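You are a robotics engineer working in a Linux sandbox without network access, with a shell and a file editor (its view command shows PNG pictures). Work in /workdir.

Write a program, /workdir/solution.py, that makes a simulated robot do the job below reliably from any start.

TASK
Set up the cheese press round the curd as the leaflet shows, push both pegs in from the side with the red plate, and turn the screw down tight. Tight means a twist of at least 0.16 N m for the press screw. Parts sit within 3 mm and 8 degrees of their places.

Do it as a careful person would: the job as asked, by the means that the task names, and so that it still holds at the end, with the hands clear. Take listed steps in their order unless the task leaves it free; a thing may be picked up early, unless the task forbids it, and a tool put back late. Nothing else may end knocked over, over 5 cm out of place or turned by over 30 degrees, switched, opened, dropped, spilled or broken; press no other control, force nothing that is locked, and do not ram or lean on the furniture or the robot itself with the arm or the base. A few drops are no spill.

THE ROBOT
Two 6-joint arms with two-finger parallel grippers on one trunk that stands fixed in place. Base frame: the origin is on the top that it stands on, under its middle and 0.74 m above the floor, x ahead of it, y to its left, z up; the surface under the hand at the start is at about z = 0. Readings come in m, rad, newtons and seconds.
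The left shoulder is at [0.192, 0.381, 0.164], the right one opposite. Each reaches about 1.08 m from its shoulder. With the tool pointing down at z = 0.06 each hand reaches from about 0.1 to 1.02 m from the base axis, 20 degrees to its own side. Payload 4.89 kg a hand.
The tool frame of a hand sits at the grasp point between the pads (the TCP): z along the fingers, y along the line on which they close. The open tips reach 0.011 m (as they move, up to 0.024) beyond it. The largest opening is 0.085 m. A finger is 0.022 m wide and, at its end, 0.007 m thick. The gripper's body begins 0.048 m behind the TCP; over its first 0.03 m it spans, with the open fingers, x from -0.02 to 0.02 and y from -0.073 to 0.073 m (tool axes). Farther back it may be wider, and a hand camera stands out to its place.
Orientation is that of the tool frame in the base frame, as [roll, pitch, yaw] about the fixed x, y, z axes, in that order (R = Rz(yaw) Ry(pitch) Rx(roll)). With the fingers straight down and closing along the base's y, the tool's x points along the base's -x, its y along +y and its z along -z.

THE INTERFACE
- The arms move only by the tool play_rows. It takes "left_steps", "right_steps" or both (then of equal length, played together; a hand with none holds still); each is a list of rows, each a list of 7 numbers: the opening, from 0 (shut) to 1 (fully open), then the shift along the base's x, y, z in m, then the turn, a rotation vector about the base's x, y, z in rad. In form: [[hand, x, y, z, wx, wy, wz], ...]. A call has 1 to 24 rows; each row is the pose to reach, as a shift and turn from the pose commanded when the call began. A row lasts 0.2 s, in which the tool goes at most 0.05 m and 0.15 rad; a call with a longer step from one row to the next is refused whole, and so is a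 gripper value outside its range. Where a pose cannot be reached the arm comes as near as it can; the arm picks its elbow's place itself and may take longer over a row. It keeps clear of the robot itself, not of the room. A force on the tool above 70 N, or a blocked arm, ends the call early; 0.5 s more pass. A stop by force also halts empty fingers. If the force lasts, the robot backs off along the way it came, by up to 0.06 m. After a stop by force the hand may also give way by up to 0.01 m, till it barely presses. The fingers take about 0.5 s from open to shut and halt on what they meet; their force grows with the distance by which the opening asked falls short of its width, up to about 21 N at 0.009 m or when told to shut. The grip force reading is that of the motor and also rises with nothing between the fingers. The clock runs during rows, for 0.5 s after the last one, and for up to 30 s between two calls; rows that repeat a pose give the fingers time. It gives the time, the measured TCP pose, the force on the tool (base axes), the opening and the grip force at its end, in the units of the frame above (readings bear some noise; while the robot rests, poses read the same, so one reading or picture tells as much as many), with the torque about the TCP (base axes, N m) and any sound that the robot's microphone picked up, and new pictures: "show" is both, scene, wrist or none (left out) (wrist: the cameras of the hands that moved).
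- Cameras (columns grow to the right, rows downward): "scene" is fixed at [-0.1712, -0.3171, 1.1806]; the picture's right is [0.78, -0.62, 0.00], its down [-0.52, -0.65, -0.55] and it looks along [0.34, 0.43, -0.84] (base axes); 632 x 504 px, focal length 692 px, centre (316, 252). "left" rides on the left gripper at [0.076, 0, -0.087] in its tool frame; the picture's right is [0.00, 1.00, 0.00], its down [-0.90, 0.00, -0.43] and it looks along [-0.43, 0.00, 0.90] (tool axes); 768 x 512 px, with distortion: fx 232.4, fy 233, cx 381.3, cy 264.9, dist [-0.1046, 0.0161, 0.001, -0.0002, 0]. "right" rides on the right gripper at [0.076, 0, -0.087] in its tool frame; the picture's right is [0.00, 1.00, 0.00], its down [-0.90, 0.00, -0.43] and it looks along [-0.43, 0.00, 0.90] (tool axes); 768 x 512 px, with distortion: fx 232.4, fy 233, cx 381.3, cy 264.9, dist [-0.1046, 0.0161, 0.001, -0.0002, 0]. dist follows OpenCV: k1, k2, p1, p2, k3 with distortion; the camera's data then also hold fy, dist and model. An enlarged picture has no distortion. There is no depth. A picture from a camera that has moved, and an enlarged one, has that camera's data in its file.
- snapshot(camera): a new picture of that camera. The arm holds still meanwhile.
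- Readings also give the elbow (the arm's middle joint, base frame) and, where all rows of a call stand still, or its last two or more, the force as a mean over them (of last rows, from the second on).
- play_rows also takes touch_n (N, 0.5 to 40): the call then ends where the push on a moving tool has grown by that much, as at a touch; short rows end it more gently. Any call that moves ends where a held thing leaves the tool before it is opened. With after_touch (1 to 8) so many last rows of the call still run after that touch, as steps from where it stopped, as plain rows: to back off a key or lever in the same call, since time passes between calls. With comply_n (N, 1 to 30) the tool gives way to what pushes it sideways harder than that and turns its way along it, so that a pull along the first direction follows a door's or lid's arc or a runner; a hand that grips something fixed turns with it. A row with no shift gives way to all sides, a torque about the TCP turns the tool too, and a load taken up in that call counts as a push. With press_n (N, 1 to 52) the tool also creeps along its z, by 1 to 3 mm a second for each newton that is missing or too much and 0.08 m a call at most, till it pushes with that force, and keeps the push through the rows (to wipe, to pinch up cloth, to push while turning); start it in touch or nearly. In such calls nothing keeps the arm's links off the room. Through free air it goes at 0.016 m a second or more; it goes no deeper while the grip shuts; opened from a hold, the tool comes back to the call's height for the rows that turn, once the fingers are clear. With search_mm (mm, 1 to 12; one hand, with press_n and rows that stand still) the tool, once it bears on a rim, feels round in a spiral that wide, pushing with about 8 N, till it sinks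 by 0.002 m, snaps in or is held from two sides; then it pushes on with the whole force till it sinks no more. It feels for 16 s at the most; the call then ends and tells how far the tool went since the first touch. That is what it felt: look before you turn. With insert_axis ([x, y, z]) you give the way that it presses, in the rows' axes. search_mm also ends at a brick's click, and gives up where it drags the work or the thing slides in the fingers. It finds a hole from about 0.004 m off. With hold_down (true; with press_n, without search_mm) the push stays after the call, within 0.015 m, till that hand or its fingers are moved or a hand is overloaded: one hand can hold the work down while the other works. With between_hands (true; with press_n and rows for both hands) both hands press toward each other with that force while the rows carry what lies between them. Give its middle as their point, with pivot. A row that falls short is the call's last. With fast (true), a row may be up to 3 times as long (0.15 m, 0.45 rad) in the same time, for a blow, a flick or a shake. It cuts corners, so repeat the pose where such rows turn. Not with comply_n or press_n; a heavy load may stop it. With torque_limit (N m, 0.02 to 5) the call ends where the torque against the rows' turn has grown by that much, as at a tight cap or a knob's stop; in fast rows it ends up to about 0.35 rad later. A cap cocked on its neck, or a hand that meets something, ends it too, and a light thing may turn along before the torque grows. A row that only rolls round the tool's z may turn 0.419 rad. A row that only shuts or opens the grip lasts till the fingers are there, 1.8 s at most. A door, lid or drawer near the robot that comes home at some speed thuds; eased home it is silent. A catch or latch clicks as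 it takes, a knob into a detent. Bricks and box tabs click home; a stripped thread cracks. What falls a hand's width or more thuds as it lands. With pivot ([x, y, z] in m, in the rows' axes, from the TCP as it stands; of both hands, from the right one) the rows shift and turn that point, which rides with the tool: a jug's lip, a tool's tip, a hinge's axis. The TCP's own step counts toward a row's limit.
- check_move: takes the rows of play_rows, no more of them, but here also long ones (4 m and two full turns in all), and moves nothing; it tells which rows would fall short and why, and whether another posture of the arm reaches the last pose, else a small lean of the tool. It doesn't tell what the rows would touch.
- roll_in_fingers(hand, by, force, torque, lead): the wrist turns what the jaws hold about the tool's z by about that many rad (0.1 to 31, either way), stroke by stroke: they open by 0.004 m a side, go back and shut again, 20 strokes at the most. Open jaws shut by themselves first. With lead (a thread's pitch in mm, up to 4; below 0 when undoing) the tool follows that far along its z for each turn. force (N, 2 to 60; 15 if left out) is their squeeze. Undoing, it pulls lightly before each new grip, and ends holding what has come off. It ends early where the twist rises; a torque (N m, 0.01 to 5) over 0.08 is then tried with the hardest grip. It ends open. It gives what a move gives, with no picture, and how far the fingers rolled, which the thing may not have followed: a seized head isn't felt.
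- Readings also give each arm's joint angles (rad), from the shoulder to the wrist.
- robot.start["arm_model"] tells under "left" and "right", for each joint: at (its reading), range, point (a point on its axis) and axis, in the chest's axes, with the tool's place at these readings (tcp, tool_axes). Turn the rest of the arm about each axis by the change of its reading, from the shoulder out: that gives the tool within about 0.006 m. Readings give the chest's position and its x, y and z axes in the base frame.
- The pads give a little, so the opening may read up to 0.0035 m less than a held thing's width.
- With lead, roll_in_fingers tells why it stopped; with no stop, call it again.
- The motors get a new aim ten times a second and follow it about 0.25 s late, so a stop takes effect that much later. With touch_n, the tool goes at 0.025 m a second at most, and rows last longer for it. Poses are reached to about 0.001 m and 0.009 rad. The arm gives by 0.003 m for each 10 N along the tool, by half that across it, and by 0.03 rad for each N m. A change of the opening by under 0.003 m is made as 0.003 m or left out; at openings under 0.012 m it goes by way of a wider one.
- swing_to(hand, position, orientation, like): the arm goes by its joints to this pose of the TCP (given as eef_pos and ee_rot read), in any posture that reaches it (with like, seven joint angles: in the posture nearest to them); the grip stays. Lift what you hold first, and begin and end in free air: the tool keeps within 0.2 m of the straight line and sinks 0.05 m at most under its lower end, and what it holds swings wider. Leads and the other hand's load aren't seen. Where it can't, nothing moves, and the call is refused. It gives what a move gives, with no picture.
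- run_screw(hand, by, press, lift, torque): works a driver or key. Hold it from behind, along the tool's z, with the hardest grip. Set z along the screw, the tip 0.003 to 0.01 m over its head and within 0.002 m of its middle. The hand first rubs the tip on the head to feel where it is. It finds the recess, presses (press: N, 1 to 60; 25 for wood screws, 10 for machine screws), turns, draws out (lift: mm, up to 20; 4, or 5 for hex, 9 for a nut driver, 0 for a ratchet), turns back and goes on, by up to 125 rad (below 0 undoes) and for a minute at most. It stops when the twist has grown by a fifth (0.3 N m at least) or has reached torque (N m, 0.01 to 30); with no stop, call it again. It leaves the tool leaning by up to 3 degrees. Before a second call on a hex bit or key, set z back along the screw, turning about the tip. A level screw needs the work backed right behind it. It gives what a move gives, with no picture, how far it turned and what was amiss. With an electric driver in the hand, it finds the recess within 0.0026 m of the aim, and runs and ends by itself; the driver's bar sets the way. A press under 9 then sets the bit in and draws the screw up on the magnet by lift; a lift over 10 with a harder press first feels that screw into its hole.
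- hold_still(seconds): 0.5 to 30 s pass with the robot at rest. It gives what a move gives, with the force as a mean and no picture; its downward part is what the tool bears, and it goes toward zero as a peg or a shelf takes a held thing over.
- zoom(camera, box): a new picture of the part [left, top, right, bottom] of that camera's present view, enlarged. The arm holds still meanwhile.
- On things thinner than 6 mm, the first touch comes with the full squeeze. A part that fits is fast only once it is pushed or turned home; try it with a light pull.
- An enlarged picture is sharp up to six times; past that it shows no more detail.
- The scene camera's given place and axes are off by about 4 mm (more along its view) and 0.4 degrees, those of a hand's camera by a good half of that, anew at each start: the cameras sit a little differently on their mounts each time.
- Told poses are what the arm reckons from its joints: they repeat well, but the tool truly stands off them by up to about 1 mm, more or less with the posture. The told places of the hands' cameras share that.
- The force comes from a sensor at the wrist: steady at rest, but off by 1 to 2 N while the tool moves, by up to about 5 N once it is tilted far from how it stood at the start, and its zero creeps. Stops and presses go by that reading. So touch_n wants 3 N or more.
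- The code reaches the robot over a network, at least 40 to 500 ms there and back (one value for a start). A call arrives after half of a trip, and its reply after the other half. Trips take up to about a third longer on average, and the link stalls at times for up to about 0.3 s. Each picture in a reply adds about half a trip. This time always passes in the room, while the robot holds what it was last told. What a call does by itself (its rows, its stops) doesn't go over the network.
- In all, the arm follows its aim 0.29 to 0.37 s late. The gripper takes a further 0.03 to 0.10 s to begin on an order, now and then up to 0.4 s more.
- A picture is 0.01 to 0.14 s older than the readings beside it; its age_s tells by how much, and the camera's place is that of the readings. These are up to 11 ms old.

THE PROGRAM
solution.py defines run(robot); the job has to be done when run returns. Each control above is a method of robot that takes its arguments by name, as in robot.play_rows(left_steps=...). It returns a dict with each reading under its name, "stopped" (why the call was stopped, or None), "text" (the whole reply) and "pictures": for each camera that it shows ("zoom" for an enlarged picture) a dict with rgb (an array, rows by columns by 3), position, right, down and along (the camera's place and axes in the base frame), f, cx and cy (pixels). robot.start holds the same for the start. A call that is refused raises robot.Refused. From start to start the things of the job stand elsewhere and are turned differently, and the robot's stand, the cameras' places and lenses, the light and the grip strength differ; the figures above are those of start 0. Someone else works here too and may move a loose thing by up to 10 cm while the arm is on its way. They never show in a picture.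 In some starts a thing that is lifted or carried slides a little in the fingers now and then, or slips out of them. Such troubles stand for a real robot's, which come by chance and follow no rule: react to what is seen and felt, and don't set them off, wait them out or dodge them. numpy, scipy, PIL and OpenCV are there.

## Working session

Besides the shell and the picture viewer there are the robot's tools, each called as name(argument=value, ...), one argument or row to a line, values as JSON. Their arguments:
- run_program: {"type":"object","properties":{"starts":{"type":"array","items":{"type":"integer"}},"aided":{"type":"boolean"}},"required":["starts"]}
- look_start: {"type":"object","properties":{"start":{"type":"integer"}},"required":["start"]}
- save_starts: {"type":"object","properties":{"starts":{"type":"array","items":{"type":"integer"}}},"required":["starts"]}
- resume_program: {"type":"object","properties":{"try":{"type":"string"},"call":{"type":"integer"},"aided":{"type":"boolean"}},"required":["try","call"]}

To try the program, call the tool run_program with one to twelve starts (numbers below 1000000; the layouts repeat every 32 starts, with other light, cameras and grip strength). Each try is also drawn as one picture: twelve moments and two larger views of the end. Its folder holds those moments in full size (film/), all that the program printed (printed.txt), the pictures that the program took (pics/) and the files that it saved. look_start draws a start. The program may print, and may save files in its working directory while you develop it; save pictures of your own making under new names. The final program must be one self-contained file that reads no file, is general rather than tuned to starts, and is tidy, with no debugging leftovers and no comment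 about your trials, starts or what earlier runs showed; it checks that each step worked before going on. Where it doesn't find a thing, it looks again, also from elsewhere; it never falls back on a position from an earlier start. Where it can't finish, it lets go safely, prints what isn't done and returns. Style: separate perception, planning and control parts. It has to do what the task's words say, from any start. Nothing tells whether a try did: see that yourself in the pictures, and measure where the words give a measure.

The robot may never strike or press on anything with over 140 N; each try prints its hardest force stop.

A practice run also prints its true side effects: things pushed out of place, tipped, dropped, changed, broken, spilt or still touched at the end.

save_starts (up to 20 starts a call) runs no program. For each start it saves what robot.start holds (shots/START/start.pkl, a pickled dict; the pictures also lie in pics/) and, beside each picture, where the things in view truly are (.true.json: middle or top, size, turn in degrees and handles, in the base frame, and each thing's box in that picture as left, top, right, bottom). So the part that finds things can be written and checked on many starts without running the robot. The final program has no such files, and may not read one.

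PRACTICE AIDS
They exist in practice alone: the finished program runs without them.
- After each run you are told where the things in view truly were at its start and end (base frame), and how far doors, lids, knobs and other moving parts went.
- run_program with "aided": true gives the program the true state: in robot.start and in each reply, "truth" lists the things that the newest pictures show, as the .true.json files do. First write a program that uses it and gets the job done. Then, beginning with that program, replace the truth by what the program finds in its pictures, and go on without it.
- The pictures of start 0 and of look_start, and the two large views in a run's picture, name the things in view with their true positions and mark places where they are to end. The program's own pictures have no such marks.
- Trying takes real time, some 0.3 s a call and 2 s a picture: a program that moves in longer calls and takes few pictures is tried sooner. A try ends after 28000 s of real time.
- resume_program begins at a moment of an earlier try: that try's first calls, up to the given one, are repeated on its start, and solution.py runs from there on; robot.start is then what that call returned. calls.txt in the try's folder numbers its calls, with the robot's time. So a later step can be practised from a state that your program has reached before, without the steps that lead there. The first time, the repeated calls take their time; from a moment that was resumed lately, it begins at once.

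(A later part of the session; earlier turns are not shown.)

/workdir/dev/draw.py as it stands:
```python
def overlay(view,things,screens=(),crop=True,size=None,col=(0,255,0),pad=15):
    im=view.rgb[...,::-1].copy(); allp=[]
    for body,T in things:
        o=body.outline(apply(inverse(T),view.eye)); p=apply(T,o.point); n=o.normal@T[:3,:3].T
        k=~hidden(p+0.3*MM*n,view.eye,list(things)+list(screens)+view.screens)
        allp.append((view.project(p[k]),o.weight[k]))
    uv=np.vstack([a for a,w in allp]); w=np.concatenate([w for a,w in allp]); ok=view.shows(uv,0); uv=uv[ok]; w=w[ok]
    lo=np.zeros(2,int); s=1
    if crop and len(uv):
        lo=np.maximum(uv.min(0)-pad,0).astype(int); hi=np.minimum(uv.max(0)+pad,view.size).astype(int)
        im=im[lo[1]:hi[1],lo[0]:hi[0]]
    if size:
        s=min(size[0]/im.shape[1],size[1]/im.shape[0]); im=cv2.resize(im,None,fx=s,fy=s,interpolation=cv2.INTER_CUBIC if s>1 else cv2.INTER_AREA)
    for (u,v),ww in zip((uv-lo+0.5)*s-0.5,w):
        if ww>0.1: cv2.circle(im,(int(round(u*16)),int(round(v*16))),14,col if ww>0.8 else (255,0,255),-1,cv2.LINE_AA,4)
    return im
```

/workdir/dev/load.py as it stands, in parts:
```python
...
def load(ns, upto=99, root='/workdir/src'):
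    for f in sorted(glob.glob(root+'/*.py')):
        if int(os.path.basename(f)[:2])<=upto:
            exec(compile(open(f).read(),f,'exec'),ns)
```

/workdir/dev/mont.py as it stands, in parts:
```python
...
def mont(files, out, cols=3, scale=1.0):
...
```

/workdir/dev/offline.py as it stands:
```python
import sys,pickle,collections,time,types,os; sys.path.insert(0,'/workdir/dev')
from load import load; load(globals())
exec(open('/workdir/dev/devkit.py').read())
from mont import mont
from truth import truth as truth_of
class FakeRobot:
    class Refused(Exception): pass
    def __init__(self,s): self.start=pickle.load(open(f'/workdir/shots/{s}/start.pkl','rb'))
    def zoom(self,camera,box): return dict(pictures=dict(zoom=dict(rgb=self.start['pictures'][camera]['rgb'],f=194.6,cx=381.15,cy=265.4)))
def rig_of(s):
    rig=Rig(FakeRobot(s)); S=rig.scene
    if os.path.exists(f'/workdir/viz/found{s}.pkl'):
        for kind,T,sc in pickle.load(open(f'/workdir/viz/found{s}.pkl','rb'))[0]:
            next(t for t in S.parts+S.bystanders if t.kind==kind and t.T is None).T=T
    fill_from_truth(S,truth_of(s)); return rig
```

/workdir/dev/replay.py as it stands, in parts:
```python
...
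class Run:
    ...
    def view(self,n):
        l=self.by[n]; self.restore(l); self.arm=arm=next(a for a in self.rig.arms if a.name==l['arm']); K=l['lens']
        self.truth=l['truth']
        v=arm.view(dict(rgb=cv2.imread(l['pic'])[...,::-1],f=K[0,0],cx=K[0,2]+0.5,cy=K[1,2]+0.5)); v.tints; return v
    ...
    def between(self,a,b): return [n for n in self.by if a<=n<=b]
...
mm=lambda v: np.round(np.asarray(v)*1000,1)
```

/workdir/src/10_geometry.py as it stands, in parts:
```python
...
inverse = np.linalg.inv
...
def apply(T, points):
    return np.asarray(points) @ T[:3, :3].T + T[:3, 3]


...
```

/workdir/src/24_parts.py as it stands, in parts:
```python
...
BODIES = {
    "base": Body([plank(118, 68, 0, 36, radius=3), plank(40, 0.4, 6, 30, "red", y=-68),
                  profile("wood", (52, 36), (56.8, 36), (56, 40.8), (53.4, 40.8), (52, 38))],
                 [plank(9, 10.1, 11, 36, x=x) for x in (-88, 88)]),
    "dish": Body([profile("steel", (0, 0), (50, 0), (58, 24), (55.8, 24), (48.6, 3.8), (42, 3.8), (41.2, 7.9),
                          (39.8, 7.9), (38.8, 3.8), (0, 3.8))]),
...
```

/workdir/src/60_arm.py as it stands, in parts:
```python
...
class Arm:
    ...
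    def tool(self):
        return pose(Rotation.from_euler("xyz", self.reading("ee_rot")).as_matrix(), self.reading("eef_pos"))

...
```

```bash
cd /workdir && cat dev/devkit.py | head -80; cat dev/mont.py; cat src/24_parts.py | sed -n 1,122p
```

```text
# ---- development helpers (not part of the final program)
import pickle, sys, time
sys.path.insert(0,'/workdir/dev')
exec(open('/workdir/dev/draw.py').read())
NAMES={'cheese press base':'base','whey dish':'dish','drainer':'drainer','round curd':'curd','mould hoop':'hoop','follower':'follower','pressure block':'block','press post':'post','cross beam':'beam','locking peg':'peg','press screw':'screw'}
ALL={**NAMES,'leaflet':'leaflet','post holder':'holder','peg rest':'rest','curd saucer':'saucer'}
def truth_pose(t):
    kind=ALL[t['name']]; b=BODIES[kind]; yaw=np.radians(t['yaw']); tilt=np.radians(t['tilt'])
    if kind=='peg': R=turn(Z,yaw)@turn(X,np.radians(84.6))
    elif kind=='screw' and tilt>1: R=turn(Z,yaw)@turn(X,tilt)
    else: R=turn(Z,yaw)
    T=shift(t['centre'])@R@shift(-b.middle)
    return shift(-lowest_point(kind,T)*Z)@T
def fill_from_truth(scene,truth):
    shape=np.round((scene.HIGH-scene.LOW)/scene.CELL).astype(int)[:2]
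    H=np.zeros(shape); gx,gy=np.meshgrid(*[scene.LOW[i]+np.arange(shape[i])*scene.CELL for i in (0,1)],indexing='ij')
    for t in truth:
        if t['name'] in ALL:
            k=ALL[t['name']]; th=[x for x in scene.parts+scene.bystanders if x.kind==k]
            if not any(x.T is not None and np.linalg.norm(x.middle-t['centre'])<0.03 for x in th):
                for x in th:
                    if x.T is None: x.T=truth_pose(t); break
        else:
            p=apply(inverse(shift(t['centre'])@turn(Z,np.radians(t['yaw']))),np.stack([gx,gy,0*gx],-1)); s=t['size']
            m=(np.abs(p[...,0])<s[0]/2)&(np.abs(p[...,1])<s[1]/2)
            H=np.where(m,np.maximum(H,t['foot_top_z'][1]),H)
    scene.set_clutter(H); scene.left_edge=max(0.475,scene.base.T[1,3]+0.5)
def fmt(T): return f"{np.round(T[:3,3]*1000,1)} z{np.round(T[:3,2],3)} yaw {np.degrees(np.arctan2(T[1,0],T[0,0])):.1f}"
import sys, cv2, numpy as np
def mont(files, out, cols=3, scale=1.0):
    ims=[cv2.imread(f) if isinstance(f,str) else f for f in files]
    h=max(i.shape[0] for i in ims); w=max(i.shape[1] for i in ims)
    rows=(len(ims)+cols-1)//cols
    M=np.zeros((rows*h,cols*w,3),np.uint8)
    for k,i in enumerate(ims):
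        M[(k//cols)*h:(k//cols)*h+i.shape[0],(k%cols)*w:(k%cols)*w+i.shape[1]]=i
    if scale!=1: M=cv2.resize(M,None,fx=scale,fy=scale,interpolation=cv2.INTER_AREA)
    cv2.imwrite(out,M)
if __name__=='__main__':
    mont(sys.argv[4:],sys.argv[1],int(sys.argv[2]),float(sys.argv[3]))
# ======================================================================================
# The kit: each part's shape in millimetres, with z up as it stands in the finished press
# ======================================================================================


def profile(colour, *vertices, place=None):
    return Lathe([tuple(MM * v for v in vertex) for vertex in vertices], colour, place)


def plank(half_x, half_y, low, high, colour="wood", x=0.0, y=0.0, radius=0.0, bevel=None, place=None):
    return Block(MM * np.array([x - half_x, y - half_y, low]), MM * np.array([x + half_x, y + half_y, high]),
                 colour, MM * radius, bevel and tuple(MM * v for v in bevel), place)


def tipped(degrees, axis=X):
    return turn(axis, np.radians(degrees))


BASE_TOP, POST_SPAN = 0.036, 0.088
POST_FOOT, POST_SHOULDER, POST_HOLE = 0.024, 0.143, 0.171
BEAM_SIDE, PEG_SHAFT, PEG_LENGTH = 0.018, 0.045, 0.061
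SCREW_KNOB, SCREW_PITCH = 0.08, 1.75 * MM
CURD_WIDTH = 0.056

BODIES = {
    "base": Body([plank(118, 68, 0, 36, radius=3), plank(40, 0.4, 6, 30, "red", y=-68),
                  profile("wood", (52, 36), (56.8, 36), (56, 40.8), (53.4, 40.8), (52, 38))],
                 [plank(9, 10.1, 11, 36, x=x) for x in (-88, 88)]),
    "dish": Body([profile("steel", (0, 0), (50, 0), (58, 24), (55.8, 24), (48.6, 3.8), (42, 3.8), (41.2, 7.9),
                          (39.8, 7.9), (38.8, 3.8), (0, 3.8))]),
    "drainer": Body([profile("blue", (0, 0), (38, 0), (38, 18), (35.3, 18), (34.1, 16), (34.1, 5), (0, 5))]),
    "curd": Body([profile("cream", (0, 0), (28, 0, 3.9), (28, 36, 3.9), (0, 36))]),
    "hoop": Body([profile("white", (29.8, 0), (33.4, 0), (33.4, 51.8, 0.8), (29.8, 51.8))]),
    "follower": Body([profile("blue", (0, 0), (29.4, 0), (29.4, 10), (11, 10), (11, 30.5), (9.6, 33), (0, 33))]),
    "block": Body([profile("brown", (0, 11.7), (11.5, 11.7), (12, 0), (20, 0), (19.7, 24, 2.5), (0, 24)),
                   profile("brass", (0, 24), (11, 24), (11, 25.6), (0, 25.6))]),
    "post": Body([plank(14, 15, 24, 143, radius=2), plank(8.7, 9.8, 0, 24), plank(9, 10, 143, 191, bevel=(1.9, 2.4))],
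                 [profile(None, (0, -10), (4.1, -10), (4.1, 10), (0, 10), place=shift(POST_HOLE * Z) @ tipped(90))]),
    "beam": Body([plank(112, 18, 0, 23.5, radius=2),
                  profile("brass", (6.4, 23.5), (14, 23.5), (14, 28.2), (7.8, 28.2), (6.4, 26.2))],
                 [plank(9.3, 10.3, 0, 23.5, x=x) for x in (-88, 88)]
                 + [profile(None, (0, -1), (6.3, -1), (6.3, 30), (0, 30))]),
    "peg": Body([profile("red", (0, 0), (2.1, 0), (3.8, 4.8), (3.8, 45), (7.8, 45), (7.8, 60.8, 1.2), (0, 60.8))],
                spacing=1.5 * MM),
    "screw": Body([profile("steel", (0, 0), (4.8, 0), (4.8, 3), (5.45, 4), (5.45, 60.8), (0, 60.8)),
                   profile("black", (0, 60.8), (9.8, 60.8), (9.8, 72), (0, 72)),
                   Star(25.65 * MM, 72 * MM, 87.8 * MM, 2.4 * MM, 6, 2.45 * MM, "black")], spacing=2 * MM),
    "leaflet": Body([plank(210, 152, -1, 0, "paper", y=152, place=shift(-0.0965 * Y) @ tipped(60.6)),
                     plank(210, 73, 0, 80, None, y=23), plank(210, 42, 80, 160, None, y=38),
                     plank(210, 12, 160, 230, None, y=47)], spacing=10 * MM),
    "holder": Body([plank(88, 32, 0, 34, "brown", radius=2)], spacing=5 * MM),
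    "rest": Body([plank(34, 30, 0, 5, "brown"), plank(34, 14, 5, 14, "brown", y=10)]),
    "saucer": Body([profile("green", (0, 0), (44, 0), (45.5, 8), (0, 8))]),
}

KIT = ("base", "dish", "drainer", "curd", "hoop", "follower", "block", "post", "post", "beam", "peg", "peg", "screw")
BYSTANDERS = ("leaflet", "leaflet", "holder", "rest", "saucer")

# How many equal turns about z leave a thing the same; the others are round.
FOLDS = {"base": 1, "post": 2, "beam": 2, "leaflet": 1, "holder": 2, "rest": 1}

# The ways in which a thing can rest besides upright.
TOPPLED = {"drainer": [tipped(180)], "curd": [tipped(90)], "hoop": [tipped(90)], "block": [tipped(90), tipped(180)],
           "follower": [tipped(132), tipped(180)], "post": [tipped(90), tipped(90, Y)],
           "peg": [tipped(83.5), tipped(180)], "screw": [tipped(74.5), tipped(180)]}


@lru_cache(None)
def skin_of(kind):
    """Points on a thing's outside, with their normals and colours."""
    body = BODIES[kind]
    return body.skin(np.clip(body.radius / 14, 2 * MM, 20 * MM))


def lowest_point(kind, T):
    body = BODIES[kind]
    ridges = body.ridges
    return (apply(T, ridges.point)[:, 2] - ridges.radius).min()


def set_down(kind, R, floor=0.0):
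    """The pose of a thing so turned, with its middle over the origin and its lowest point on a floor."""
    T = R @ shift(-BODIES[kind].middle)
    return shift((floor - lowest_point(kind, T)) * Z) @ T


@lru_cache(None)
def rests_of(kind):
    """The poses in which a thing rests on the bare table."""
    return [set_down(kind, R) for R in [np.eye(4)] + TOPPLED.get(kind, [])]


@lru_cache(None)
def perches_of(kind):
    """Poses, roughly, in which a thing that has fallen may lie on other things or lean against them."""
    if kind not in KIT[1:]:
        return []
    turns = [np.eye(4)] + TOPPLED.get(kind, [])
    slopes = [tipped(slope, Y if kind == "beam" else X) @ R for slope in (-50, -32, -15, 15, 32, 50) for R in turns[:3]]
    return ([set_down(kind, R, floor) for floor in (0.018, 0.038, 0.06, 0.085) for R in turns]
            + [set_down(kind, R, floor) for floor in (0.0, 0.036) for R in slopes])


def leans(kind, T):
    """Whether a thing stands otherwise than it would on a level surface."""
    def slant(P):
        return np.abs(P[2, :3]) if kind in FOLDS else np.array([np.hypot(P[2, 0], P[2, 1]), P[2, 2], 0])

    return min(angle_between(slant(T), slant(rest)) for rest in rests_of(kind)) > 0.05


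def symmetries(kind):
    """The turns that leave a thing the same."""
    count = FOLDS.get(kind, 24)
    turns = [turn(Z, 2 * np.pi * k / count) for k in range(count)]
    if kind in ("curd", "hoop"):
        turns += [T @ turn_about(BODIES[kind].middle, np.pi * X) for T in turns]
    return np.array(turns)


def corners_of(body, T):
    return apply(T, list(itertools.product(*zip(body.low, body.high))))
```

```bash
cd /workdir && sed -n 1,162p src/34_finder.py; sed -n 196,253p src/34_finder.py
```

```text
# ======================================================================================
# Perception: finding things on the table
# ======================================================================================

Sighting = namedtuple("Sighting", "kind T score support", defaults=(0.0, 0.0))

# A sighting with a score over SURE needs no second thought; one under DOUBTFUL is not believed.
SURE, DOUBTFUL = 0.75, 0.5


def silhouette(view, sighting, grow=2):
    """A mask of the pixels that a thing covers, grown a little."""
    mask = np.zeros(view.size[::-1], np.float32)
    for solid in BODIES[sighting.kind].solids:
        pixels = view.project(apply(sighting.T, solid.hull))
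        pixels = np.round(pixels[pixels[:, 0] > -1e4]).astype(np.int32)
        if solid.colour and len(pixels):
            cv2.fillConvexPoly(mask, cv2.convexHull(pixels), 1)
    return cv2.dilate(mask, np.ones((2 * grow + 1, 2 * grow + 1)))


def unexplained(view, known):
    """A mask of the pixels that show neither the robot nor a known thing in its own colours."""
    mask = view.unscreened.copy()
    for sighting in known:
        covered = silhouette(view, sighting) > 0
        colours = {solid.colour for solid in BODIES[sighting.kind].solids if solid.colour}
        mask[covered] *= 0 if "paper" in colours else 1 - np.max([likeness(view.tints[covered], c) for c in colours], 0)
    return mask


class Layers:
    """Level slices of the space over a part of the table, coloured as the unmasked parts of views show them."""

    def __init__(self, views, masks, low, high, cell=3 * MM):
        self.views, self.masks, self.low, self.cell = views, masks, np.asarray(low, float), cell
        self.shape = tuple(np.round((high - self.low) / cell).astype(int))
        self.pictures, self.sheets = {None: masks}, {}

    def summed(self, pictures, z):
        """One picture for each view, laid on the level z and added up."""
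        cells = np.array([[0, self.cell, self.low[0]], [self.cell, 0, self.low[1]], [0, 0, z], [0, 0, 1]])
        return sum(cv2.warpPerspective(picture, view.lens @ inverse(view.pose)[:3] @ cells, self.shape[::-1],
                                       flags=cv2.INTER_LINEAR | cv2.WARP_INVERSE_MAP)
                   for view, picture in zip(self.views, pictures))

    def sheet(self, colour, level):
        """For each cell of a level: the share of the views that show this colour there (None: their number)."""
        if colour not in self.pictures:
            self.pictures[colour] = [mask * likeness(view.tints, colour) for view, mask in zip(self.views, self.masks)]
        if (colour, level) not in self.sheets:
            total = self.summed(self.pictures[colour], level * self.cell)
            self.sheets[colour, level] = (total / (self.sheet(None, level) + 0.2) if colour else total).astype(np.float16)
        return self.sheets[colour, level]

    def match(self, template, cells, yaw):
        """How well a template fits with its middle over each of the cells."""
        points, colours, weights = template
        steps = np.round(apply(turn(Z, yaw), points) / self.cell).astype(int)
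        score = np.zeros(len(cells[0]), np.float32)
        for (i, j, level), colour, weight in zip(steps, colours, weights):
            flat = (cells[0] + i) * self.shape[1] + cells[1] + j
            score += np.float32(weight) * self.sheet(colour, level).take(flat, mode="clip")
        return score


def template_of(kind, rest):
    """Points that should show the thing's colours (weights over 0) and points beside it that should not."""
    points, normals, colours = (a[skin_of(kind)[2].astype(bool)] for a in skin_of(kind))
    reach = np.clip(BODIES[kind].radius / 8, 6 * MM, 0.02)
    points, normals = apply(rest, points), normals @ rest[:3, :3].T
    inside, beside = points - MM * normals, points + reach * unit(normals * [1, 1, 0])
    clear = cKDTree(points[:, :2]).query(beside[:, :2])[0] > 0.7 * reach
    groups = [(inside, np.flatnonzero(normals[:, 2] > -0.45), 1.0), (beside, np.flatnonzero(clear), -0.7)]
    rng = np.random.default_rng(0)
    groups = [(p, rng.permutation(chosen)[:60], weight) for p, chosen, weight in groups]
    return (np.vstack([p[chosen] for p, chosen, _ in groups]), np.concatenate([colours[chosen] for _, chosen, _ in groups]),
            np.concatenate([np.full(len(chosen), weight / max(len(chosen), 1)) for _, chosen, weight in groups]))


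def candidates(layers, kind, rest, count):
    """Rough sightings: the poses of this way of resting that go best with the colours."""
    body, template = BODIES[kind], template_of(kind, rest)
    points, colours, weights = template
    k = np.argmin(np.hypot(points[:, 0], points[:, 1]) + (weights < 0) + (colours != Counter(colours).most_common(1)[0][0]))
    spread_by = int(np.hypot(*points[k, :2]) / layers.cell) + 1
    likely = ndimage.maximum_filter(layers.sheet(colours[k], round(points[k, 2] / layers.cell)) > 0.4, 2 * spread_by + 3)
    stride = max(1, int(body.radius / 0.06))
    cells = tuple(stride * c for c in np.nonzero(likely[::stride, ::stride]))
    if not len(cells[0]):
        return []
    upright = abs(rest[2, 2]) > 0.99
    span = 2 * np.pi / (FOLDS.get(kind, np.inf) if upright else 1)
    width = np.hypot(points[:, 0], points[:, 1]).max()
    yaws = np.linspace(0, span, max(1, int(span * width / (2.2 * stride * layers.cell))), endpoint=False)
    scores = np.array([layers.match(template, cells, yaw) for yaw in yaws])
    places = np.column_stack(cells) * layers.cell + layers.low
    found = []
    while len(found) < count and scores.max() > 0.3:
        a, c = np.unravel_index(np.argmax(scores), scores.shape)
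        found.append(Sighting(kind, shift(*places[c], 0) @ turn(Z, yaws[a]) @ rest, scores[a, c]))
        alike = np.abs(wrap(yaws - yaws[a])) < (4 if upright and kind != "rest" else 2.2)
        scores[np.ix_(alike, np.linalg.norm(places - places[c], axis=1) < 0.7 * width + 0.01)] = 0
    return found


def resting_guess(kind, T, spread=0.01, give=1.0):
    """A guess that a thing is about here and rests as it does now; `give` loosens its height and lean."""
    body, axis = BODIES[kind], T[:3, 2]
    middle = apply(T, body.middle)
    if abs(axis[2]) > 0.9:
        spin = 1e-4 if kind not in FOLDS and kind != "screw" else 0.2
        lean = 1e-5 if kind == "base" else 0.004 * give
        return Guess(body, T, [spread, spread, 0.7 * MM * give, lean, lean, spin], shift(*middle[:2], lowest_point(kind, T)))
    roll = 0.3 if kind == "screw" else 0.004 * give
    return Guess(body, T, [0.7 * MM * give, spread, spread, 0.2, 0.008 * give, roll], frame(middle, axis, Z))


def nearest_views(views, kind, T, scenery, count=5):
    """The views that show a thing best."""
    points = apply(T, skin_of(kind)[0][::len(skin_of(kind)[0]) // 12])

    def merit(view):
        pixels = view.project(points)
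        shown = view.shows(pixels, 5)
        shown[shown] = view.unscreened[tuple(pixels[shown].astype(int).T[::-1])] > 0
        shown[shown] = ~hidden(points[shown], view.eye, scenery)
        return shown.mean() ** 2 * view.lens[0, 0] / np.linalg.norm(view.eye - points.mean(0)) * (shown.mean() > 0.3)

    merits = np.array([merit(view) for view in views])
    return [views[i] for i in np.argsort(-merits)[:count] if merits[i] > 0]


def judge(kind, guess, views, scenery, spans):
    """Fits a guess to the views; the score tells how well the thing's edges and colours then agree."""
    if not views:
        return Sighting(kind, guess.T)
    fit_edges([guess], views, scenery, spans)
    return Sighting(kind, guess.T, guess.support * colour_match(kind, guess.T, views, scenery) ** 0.5, guess.support)


def settle(kind, T, views, scenery, spread=0.01, give=1.0):
    """Fits a resting thing to the views, from a pose that is off by about `spread`."""
    spans = (7 * MM, 3 * MM, 1.5 * MM) if spread > 5 * MM else (2 * spread + MM, 2 * MM, MM)
    return judge(kind, resting_guess(kind, T, spread, give), views, scenery, spans)


def best_of(sightings):
    return max(sightings, key=lambda sighting: sighting.score)


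def unless_bettered(sighting, others, margin=0.02):
    """A sighting, or the best of the others if that is clearly better."""
    return best_of([sighting] + [other for other in others if other.score > sighting.score + margin])


def track(kind, T, views, scenery, spread, give=1.0):
    """Fits a resting thing that most likely is still where it was."""
    stayed = judge(kind, resting_guess(kind, T, spread, give), views, scenery, (1.5 * MM, MM))
    return unless_bettered(stayed, [settle(kind, T, views, scenery, spread, give)])


    if kind == "base":
        best = max((best._replace(T=best.T @ turn(Z, a)) for a in (0, np.pi)), key=lambda s: red_plate_votes(s.T, views))
    return best


def red_plate_votes(T, views):
    """How much speaks for the base's red plate being where this pose has it."""
    votes = [colour_votes("base", T, view, []) for view in views]
    return sum(np.sum(agreed[colours == "red"] - 0.3) for colours, agreed in votes)


def overlap(a, b):
    """How much two sighted things would stand in each other, from 0 to 1."""
    def share(p, q):
        points = apply(inverse(q.T) @ p.T, skin_of(p.kind)[0] - MM * skin_of(p.kind)[1])
        return np.mean(BODIES[q.kind].depth(points, MM) < 0)

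    return max(share(a, b), share(b, a))


def find_things(views, wanted, known, low, high, least, propped=False):
    """Looks for things of the wanted kinds within a rectangle, flat on the table or else propped up on the known ones."""
    missing, found, fitted = Counter(wanted), [], []
    layers = Layers(views, [unexplained(view, known) for view in views], low, high)
    scenery = [(BODIES[sighting.kind], sighting.T) for sighting in known]
    for kind, count in missing.items():
        rough = [sighting for rest in (perches_of(kind) if propped else rests_of(kind))
                 for sighting in candidates(layers, kind, rest, count + 1)]
        rough = (s for s in sorted(rough, key=lambda s: -s.score) if not any(overlap(s, other) > 0.3 for other in known))
        for _, T, *_ in itertools.islice(rough, 16):
            fitted.append(settle(kind, T, nearest_views(views, kind, T, scenery, 4), scenery, give=30 if propped else 1))
    for sighting in sorted(fitted, key=lambda sighting: -sighting.score):
        if missing[sighting.kind] and sighting.score > least - 0.2 and all(overlap(sighting, o) < 0.1 for o in known + found):
            sighting = polish(sighting, views, scenery + [(BODIES[other.kind], other.T) for other in found])
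            if sighting.score > least:
                found.append(sighting)
                missing[sighting.kind] -= 1
    return found


def map_table(views, known, low, high, cell):
    """Where the table ends on the left, and over each cell the height of whatever unknown thing stands there."""
    masks = [view.unscreened * np.maximum(likeness(view.tints, "table"),
                                          1 - np.max([silhouette(view, sighting, 3) for sighting in known], 0)) for view in views]
    layers = Layers(views, masks, low, high, cell)
    seen, bare = layers.sheet(None, 0) > 0.9, layers.sheet("table", 0) > 0.5
    edge = np.flatnonzero(bare.sum(0) > 0.3 * seen.sum(0) + 10).max()
    heights = np.zeros(layers.shape)
    for level in range(1, int(0.28 / cell)):
        count, table = layers.sheet(None, level).astype(float), layers.sheet("table", level)
        filled = table * (count + 0.2) < np.maximum(0.5, 0.12 * count)
        if level == 1:
            standing = ndimage.binary_opening(filled & (count > 1.5), np.ones((2, 2)))
            standing[:, edge - 2:] = standing[:int((-0.05 - low[0]) / cell)] = False
            near = ndimage.binary_dilation(standing, iterations=2)
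        standing &= filled
        heights[standing | (near & filled & (count > 2.5) & (level * cell < 0.09))] = (level + 0.5) * cell
    return low[1] + edge * cell, heights + 0.005 * (heights > 0)
```

```bash
cd /workdir && cat dev/draw.py; cat > /tmp/a.py <<'E'
exec(open('/workdir/dev/replay.py').read())
R=Run('029_start5'); ims=[]
for n in (137,165,R.between(166,170)[0],R.between(171,173)[0]):
    v=R.view(n); arm=R.arm; T=arm.tool@arm.first_hold if arm.first_hold is not None else arm.tool@arm.load.T
    tr=[t for t in R.truth if t['name']=='round curd'][0]; print(n,tr, mm(apply(inverse(arm.tool),np.array(tr['centre']))), mm(apply(arm.load.T,BODIES['curd'].middle)))
    ims.append(cv2.imread(R.by[n]['pic']))
mont(ims,'viz/a.png',2,0.8)
E
python /tmp/a.py
```

```text
def overlay(view,things,screens=(),crop=True,size=None,col=(0,255,0),pad=15):
    im=view.rgb[...,::-1].copy(); allp=[]
    for body,T in things:
        o=body.outline(apply(inverse(T),view.eye)); p=apply(T,o.point); n=o.normal@T[:3,:3].T
        k=~hidden(p+0.3*MM*n,view.eye,list(things)+list(screens)+view.screens)
        allp.append((view.project(p[k]),o.weight[k]))
    uv=np.vstack([a for a,w in allp]); w=np.concatenate([w for a,w in allp]); ok=view.shows(uv,0); uv=uv[ok]; w=w[ok]
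    lo=np.zeros(2,int); s=1
    if crop and len(uv):
        lo=np.maximum(uv.min(0)-pad,0).astype(int); hi=np.minimum(uv.max(0)+pad,view.size).astype(int)
        im=im[lo[1]:hi[1],lo[0]:hi[0]]
    if size:
        s=min(size[0]/im.shape[1],size[1]/im.shape[0]); im=cv2.resize(im,None,fx=s,fy=s,interpolation=cv2.INTER_CUBIC if s>1 else cv2.INTER_AREA)
    for (u,v),ww in zip((uv-lo+0.5)*s-0.5,w):
        if ww>0.1: cv2.circle(im,(int(round(u*16)),int(round(v*16))),14,col if ww>0.8 else (255,0,255),-1,cv2.LINE_AA,4)
    return im
137 {'name': 'round curd', 'centre': [0.315, 0.296, 0.078], 'size': [0.056, 0.056, 0.036], 'yaw': -81.0, 'tilt': 0, 'foot_top_z': [0.06, 0.096]} [ 0.2 -0.4 18.2] [-0.   0.1 17.7]
165 {'name': 'round curd', 'centre': [0.282, 0.321, 0.074], 'size': [0.056, 0.056, 0.036], 'yaw': -67.0, 'tilt': 22, 'foot_top_z': [0.045, 0.102]} [-4.6  0.1 24.9] [-2.5 -0.1 20.3]
169 {'name': 'round curd', 'centre': [0.417, -0.103, 0.098], 'size': [0.056, 0.056, 0.036], 'yaw': -127.0, 'tilt': 24, 'foot_top_z': [0.069, 0.128]} [-6.   0.1 25.7] [-1.4  0.  24.8]
172 {'name': 'round curd', 'centre': [0.417, -0.103, 0.08], 'size': [0.056, 0.056, 0.036], 'yaw': -127.0, 'tilt': 23, 'foot_top_z': [0.05, 0.109]} [-5.9  0.2 24.8] [-1.7  0.  25.8]
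```

View /workdir/viz/a.png

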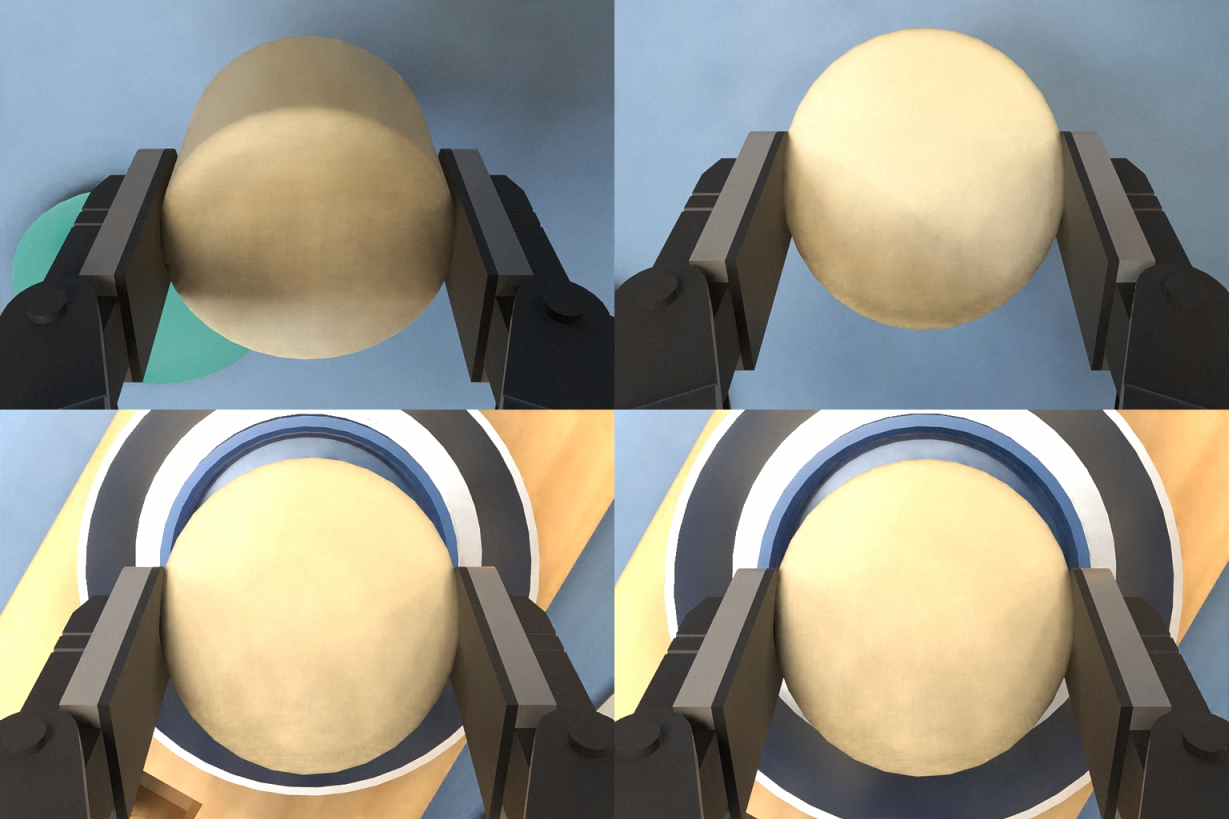

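```bash
cd /workdir && grep -an "TROUBLE" -B5 runs/029_start8/log.txt | head -60 | cut -c1-170; echo; grep -an "no free route" -B4 runs/029_start5/log.txt | head -30 | cut -c1-170; echo; cat runs/029_start14/log.txt | cut -c1-250 | head -30
```

```text
60-[169 370s c156] == hoop hoop left cost 0.95 g0.00 w67/85 tilt 0 side 0 at [0.312 0.376 0.026] park -1.0
61-[172 376s c156]     refit hoop 0.91 v1 d[0.  0.3 0.5] r2 e[0.3 0.3 0.9]
62-[174 378s c156]     refit hoop 0.00 v1 d[0. 0. 0.] r0 e[89.3 45.3  0.9]
63-[175 378s c156] |     found | hoop 0.92 [0.22 0.33]
64-[175 378s c156]     relocate True
65:[175 378s c156] TROUBLE the hoop has to be taken another way
--
130-[269 523s c171] == post post right cost 3.38 g1.70 w28/46 tilt 10 side None at [-0.088  0.299  0.013] park -1.3
131-[274 537s c171]     refit post 0.48 v1 d[0. 0. 0.] r0 e[-435.7  457.   -93.5]
132-[275 537s c173] |     found | post 0.56 [-0.11  0.36]
133-[275 537s c173]     relocate True
134-[276 541s c173]   SHORT [ 10.6 -25.9  -0.6] [1.6  0.96 0.74 1.52 1.57 0.  ]
135:[276 541s c173] TROUBLE the right arm was stopped: it fell short of its way
136-[278 547s c174]   SHORT [  0.8  -9.9 -57.8] [1.6  0.96 0.69 1.47 1.57 0.  ]
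137:[278 547s c174] TROUBLE the right arm was stopped: it fell short of its way
138-[279 551s c174] -- look_again [-0.099  0.37   0.119]
139-[288 572s c175] -- look_again [-0.1    0.367  0.103]
140-[294 579s c179] == post post right cost 3.89 g2.20 w28/35 tilt 10 side None at [-0.108  0.356  0.015] park -1.3
141:[296 589s c182] TROUBLE the right arm found no free route
142-[297 597s c185] == post post right cost 4.09 g1.70 w28/46 tilt 10 side None at [-0.108  0.356  0.015] park -1.3
143:[299 602s c188] TROUBLE the right arm found no free route
144-[300 609s c191] == post post right cost 4.59 g2.20 w28/35 tilt 10 side None at [-0.108  0.356  0.015] park -1.3
145:[302 615s c194] TROUBLE the right arm found no free route
146-[303 622s c197] == post post right cost 4.79 g1.70 w28/46 tilt 10 side None at [-0.108  0.356  0.015] park -1.3
147:[305 628s c200] TROUBLE the right arm found no free route
148-[306 636s c204] == post post right cost 4.89 g3.20 w28/32 tilt 10 side None at [-0.108  0.356  0.015] park -1.3
149:[308 642s c207] TROUBLE the right arm found no free route
150-[309 649s c210] == post post right cost 5.29 g2.20 w28/35 tilt 10 side None at [-0.108  0.356  0.015] park -1.3
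151:[311 655s c213] TROUBLE the right arm found no free route
152-[312 663s c217] == post post right cost 5.49 g1.70 w28/46 tilt 10 side None at [-0.108  0.356  0.015] park -1.3
153:[314 669s c220] TROUBLE the right arm found no free route
154-[315 676s c223] == post post right cost 5.59 g3.20 w28/32 tilt 10 side None at [-0.108  0.356  0.015] park -1.3
155:[317 682s c226] TROUBLE the right arm found no free route
156-[318 690s c230] == post post right cost 5.99 g2.20 w28/35 tilt 10 side None at [-0.108  0.356  0.015] park -1.3
157:[320 696s c233] TROUBLE the right arm found no free route
158-[321 704s c237] == post post right cost 6.19 g1.70 w28/46 tilt 10 side None at [-0.108  0.356  0.015] park -1.3
159:[323 710s c240] TROUBLE the right arm found no free route
160-[324 717s c244] == post post right cost 6.29 g3.20 w28/32 tilt 10 side None at [-0.108  0.356  0.015] park -1.3
161:[326 724s c247] TROUBLE the right arm found no free route
162-[327 732s c250] == post post right cost 6.69 g2.20 w28/35 tilt 10 side None at [-0.108  0.356  0.015] park -1.3
163:[329 738s c254] TROUBLE the right arm found no free route
164-[330 745s c257] == post post right cost 6.89 g1.70 w28/46 tilt 10 side None at [-0.108  0.356  0.015] park -1.3
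165:[332 751s c260] TROUBLE the right arm found no free route
166-[333 758s c264] == post post right cost 6.99 g3.20 w28/32 tilt 10 side None at [-0.108  0.356  0.015] park -1.3
167:[335 765s c267] TROUBLE the right arm found no free route
168-[336 772s c270] == post post right cost 7.39 g2.20 w28/35 tilt 10 side None at [-0.108  0.356  0.015] park -1.3
169:[338 778s c274] TROUBLE the right arm found no free route

239-[417 737s c158]     refit beam 0.88 v1 d[0.4 0.1 0. ] r2 e[-1.4  0.1  0. ]
240-[417 737s c159]     refit peg 0.91 v1 d[ 0.1 -0.1 -0.1] r2 e[-0.6 -0.   0.7]
241-[417 737s c159]   peg gap 0.0
242-[417 737s c159] == peg peg left cost 2.88 g0.70 w16/34 tilt 44 side -1 at [ 0.131 -0.316  0.008] park -1.0
243:[419 744s c162] TROUBLE the left arm found no free route
244-[419 744s c163] == peg peg left cost 3.31 g1.20 w16/23 tilt 44 side -1 at [ 0.131 -0.316  0.008] park -1.0
245:[420 749s c166] TROUBLE the left arm found no free route
246-[420 749s c167] == peg peg left cost 3.58 g0.70 w16/34 tilt 44 side -1 at [ 0.131 -0.316  0.008] park -1.0
247:[421 755s c171] TROUBLE the left arm found no free route
248-[421 755s c171] == peg peg left cost 4.01 g1.20 w16/23 tilt 44 side -1 at [ 0.131 -0.316  0.008] park -1.0
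249:[422 761s c175] TROUBLE the left arm found no free route
250-[422 761s c175] == peg peg left cost 4.28 g0.70 w16/34 tilt 44 side -1 at [ 0.131 -0.316  0.008] park -1.0
251:[423 766s c179] TROUBLE the left arm found no free route
252-[423 766s c180] == peg peg left cost 4.31 g2.20 w16/20 tilt 44 side -1 at [ 0.131 -0.316  0.008] park -1.0
253:[424 772s c183] TROUBLE the left arm found no free route
254-[424 772s c185] == peg peg left cost 4.71 g1.20 w16/23 tilt 44 side -1 at [ 0.131 -0.316  0.008] park -1.0
255:[425 779s c189] TROUBLE the left arm found no free route
256-[425 779s c191] == peg peg left cost 4.98 g0.70 w16/34 tilt 44 side -1 at [ 0.131 -0.316  0.008] park -1.0
257:[426 786s c194] TROUBLE the left arm found no free route
258-[426 786s c196] == peg peg left cost 5.01 g2.20 w16/20 tilt 44 side -1 at [ 0.131 -0.316  0.008] park -1.0
259:[427 793s c199] TROUBLE the left arm found no free route

[10 13s c10] |     found | post 0.62 [-0.08  0.57] | post 0.58 [0.08 0.79]
[46 84s c22] |     found | dish 0.88 [0.25 0.42] | saucer 0.88 [0.41 0.54] | hoop 0.87 [0.45 0.41] | base 0.83 [0.34 0.22] | holder 0.73 [ 0.44 -0.04] | drainer 0.67 [0.27 0.57]
[46 84s c30] |     found | beam 0.88 [0.12 0.17] | leaflet 0.69 [0.62 0.27]
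[46 84s c54] |     found | peg 0.96 [ 0.34 -0.14] | peg 0.96 [ 0.56 -0.17] | follower 0.91 [0.27 0.04] | curd 0.90 [0.55 0.59] | post 0.85 [0.37 0.04] | block 0.84 [0.13 0.03] | screw 0.81 [ 0.3  -0.04] | rest 0.74 [ 0.26 -0.14] | post 0.87 [0.47 0.1
[59 147s c60]   calibrate right True 5 [ 0.3 -1.4  2. ] [-2.9 -0.7 -0.1]
[60 150s c60]   SHORT [-202.3  562.7 -182.9] [ 1.07  0.42  1.39  1.84  1.66 -2.34]
[62 155s c60]   SHORT [  5.6  -0.9 -57.1] [ 1.07  0.42  1.38  1.84  1.66 -2.34]
[63 156s c60]   SHORT [ 0.7 -0.1 71.3] [-1.   -0.13  1.52  1.39  1.57  0.  ]
[64 158s c61]   SHORT [-202.2  562.6 -180.3] [ 1.07  0.42  1.38  1.84  1.66 -2.34]
[64 158s c61] END
```

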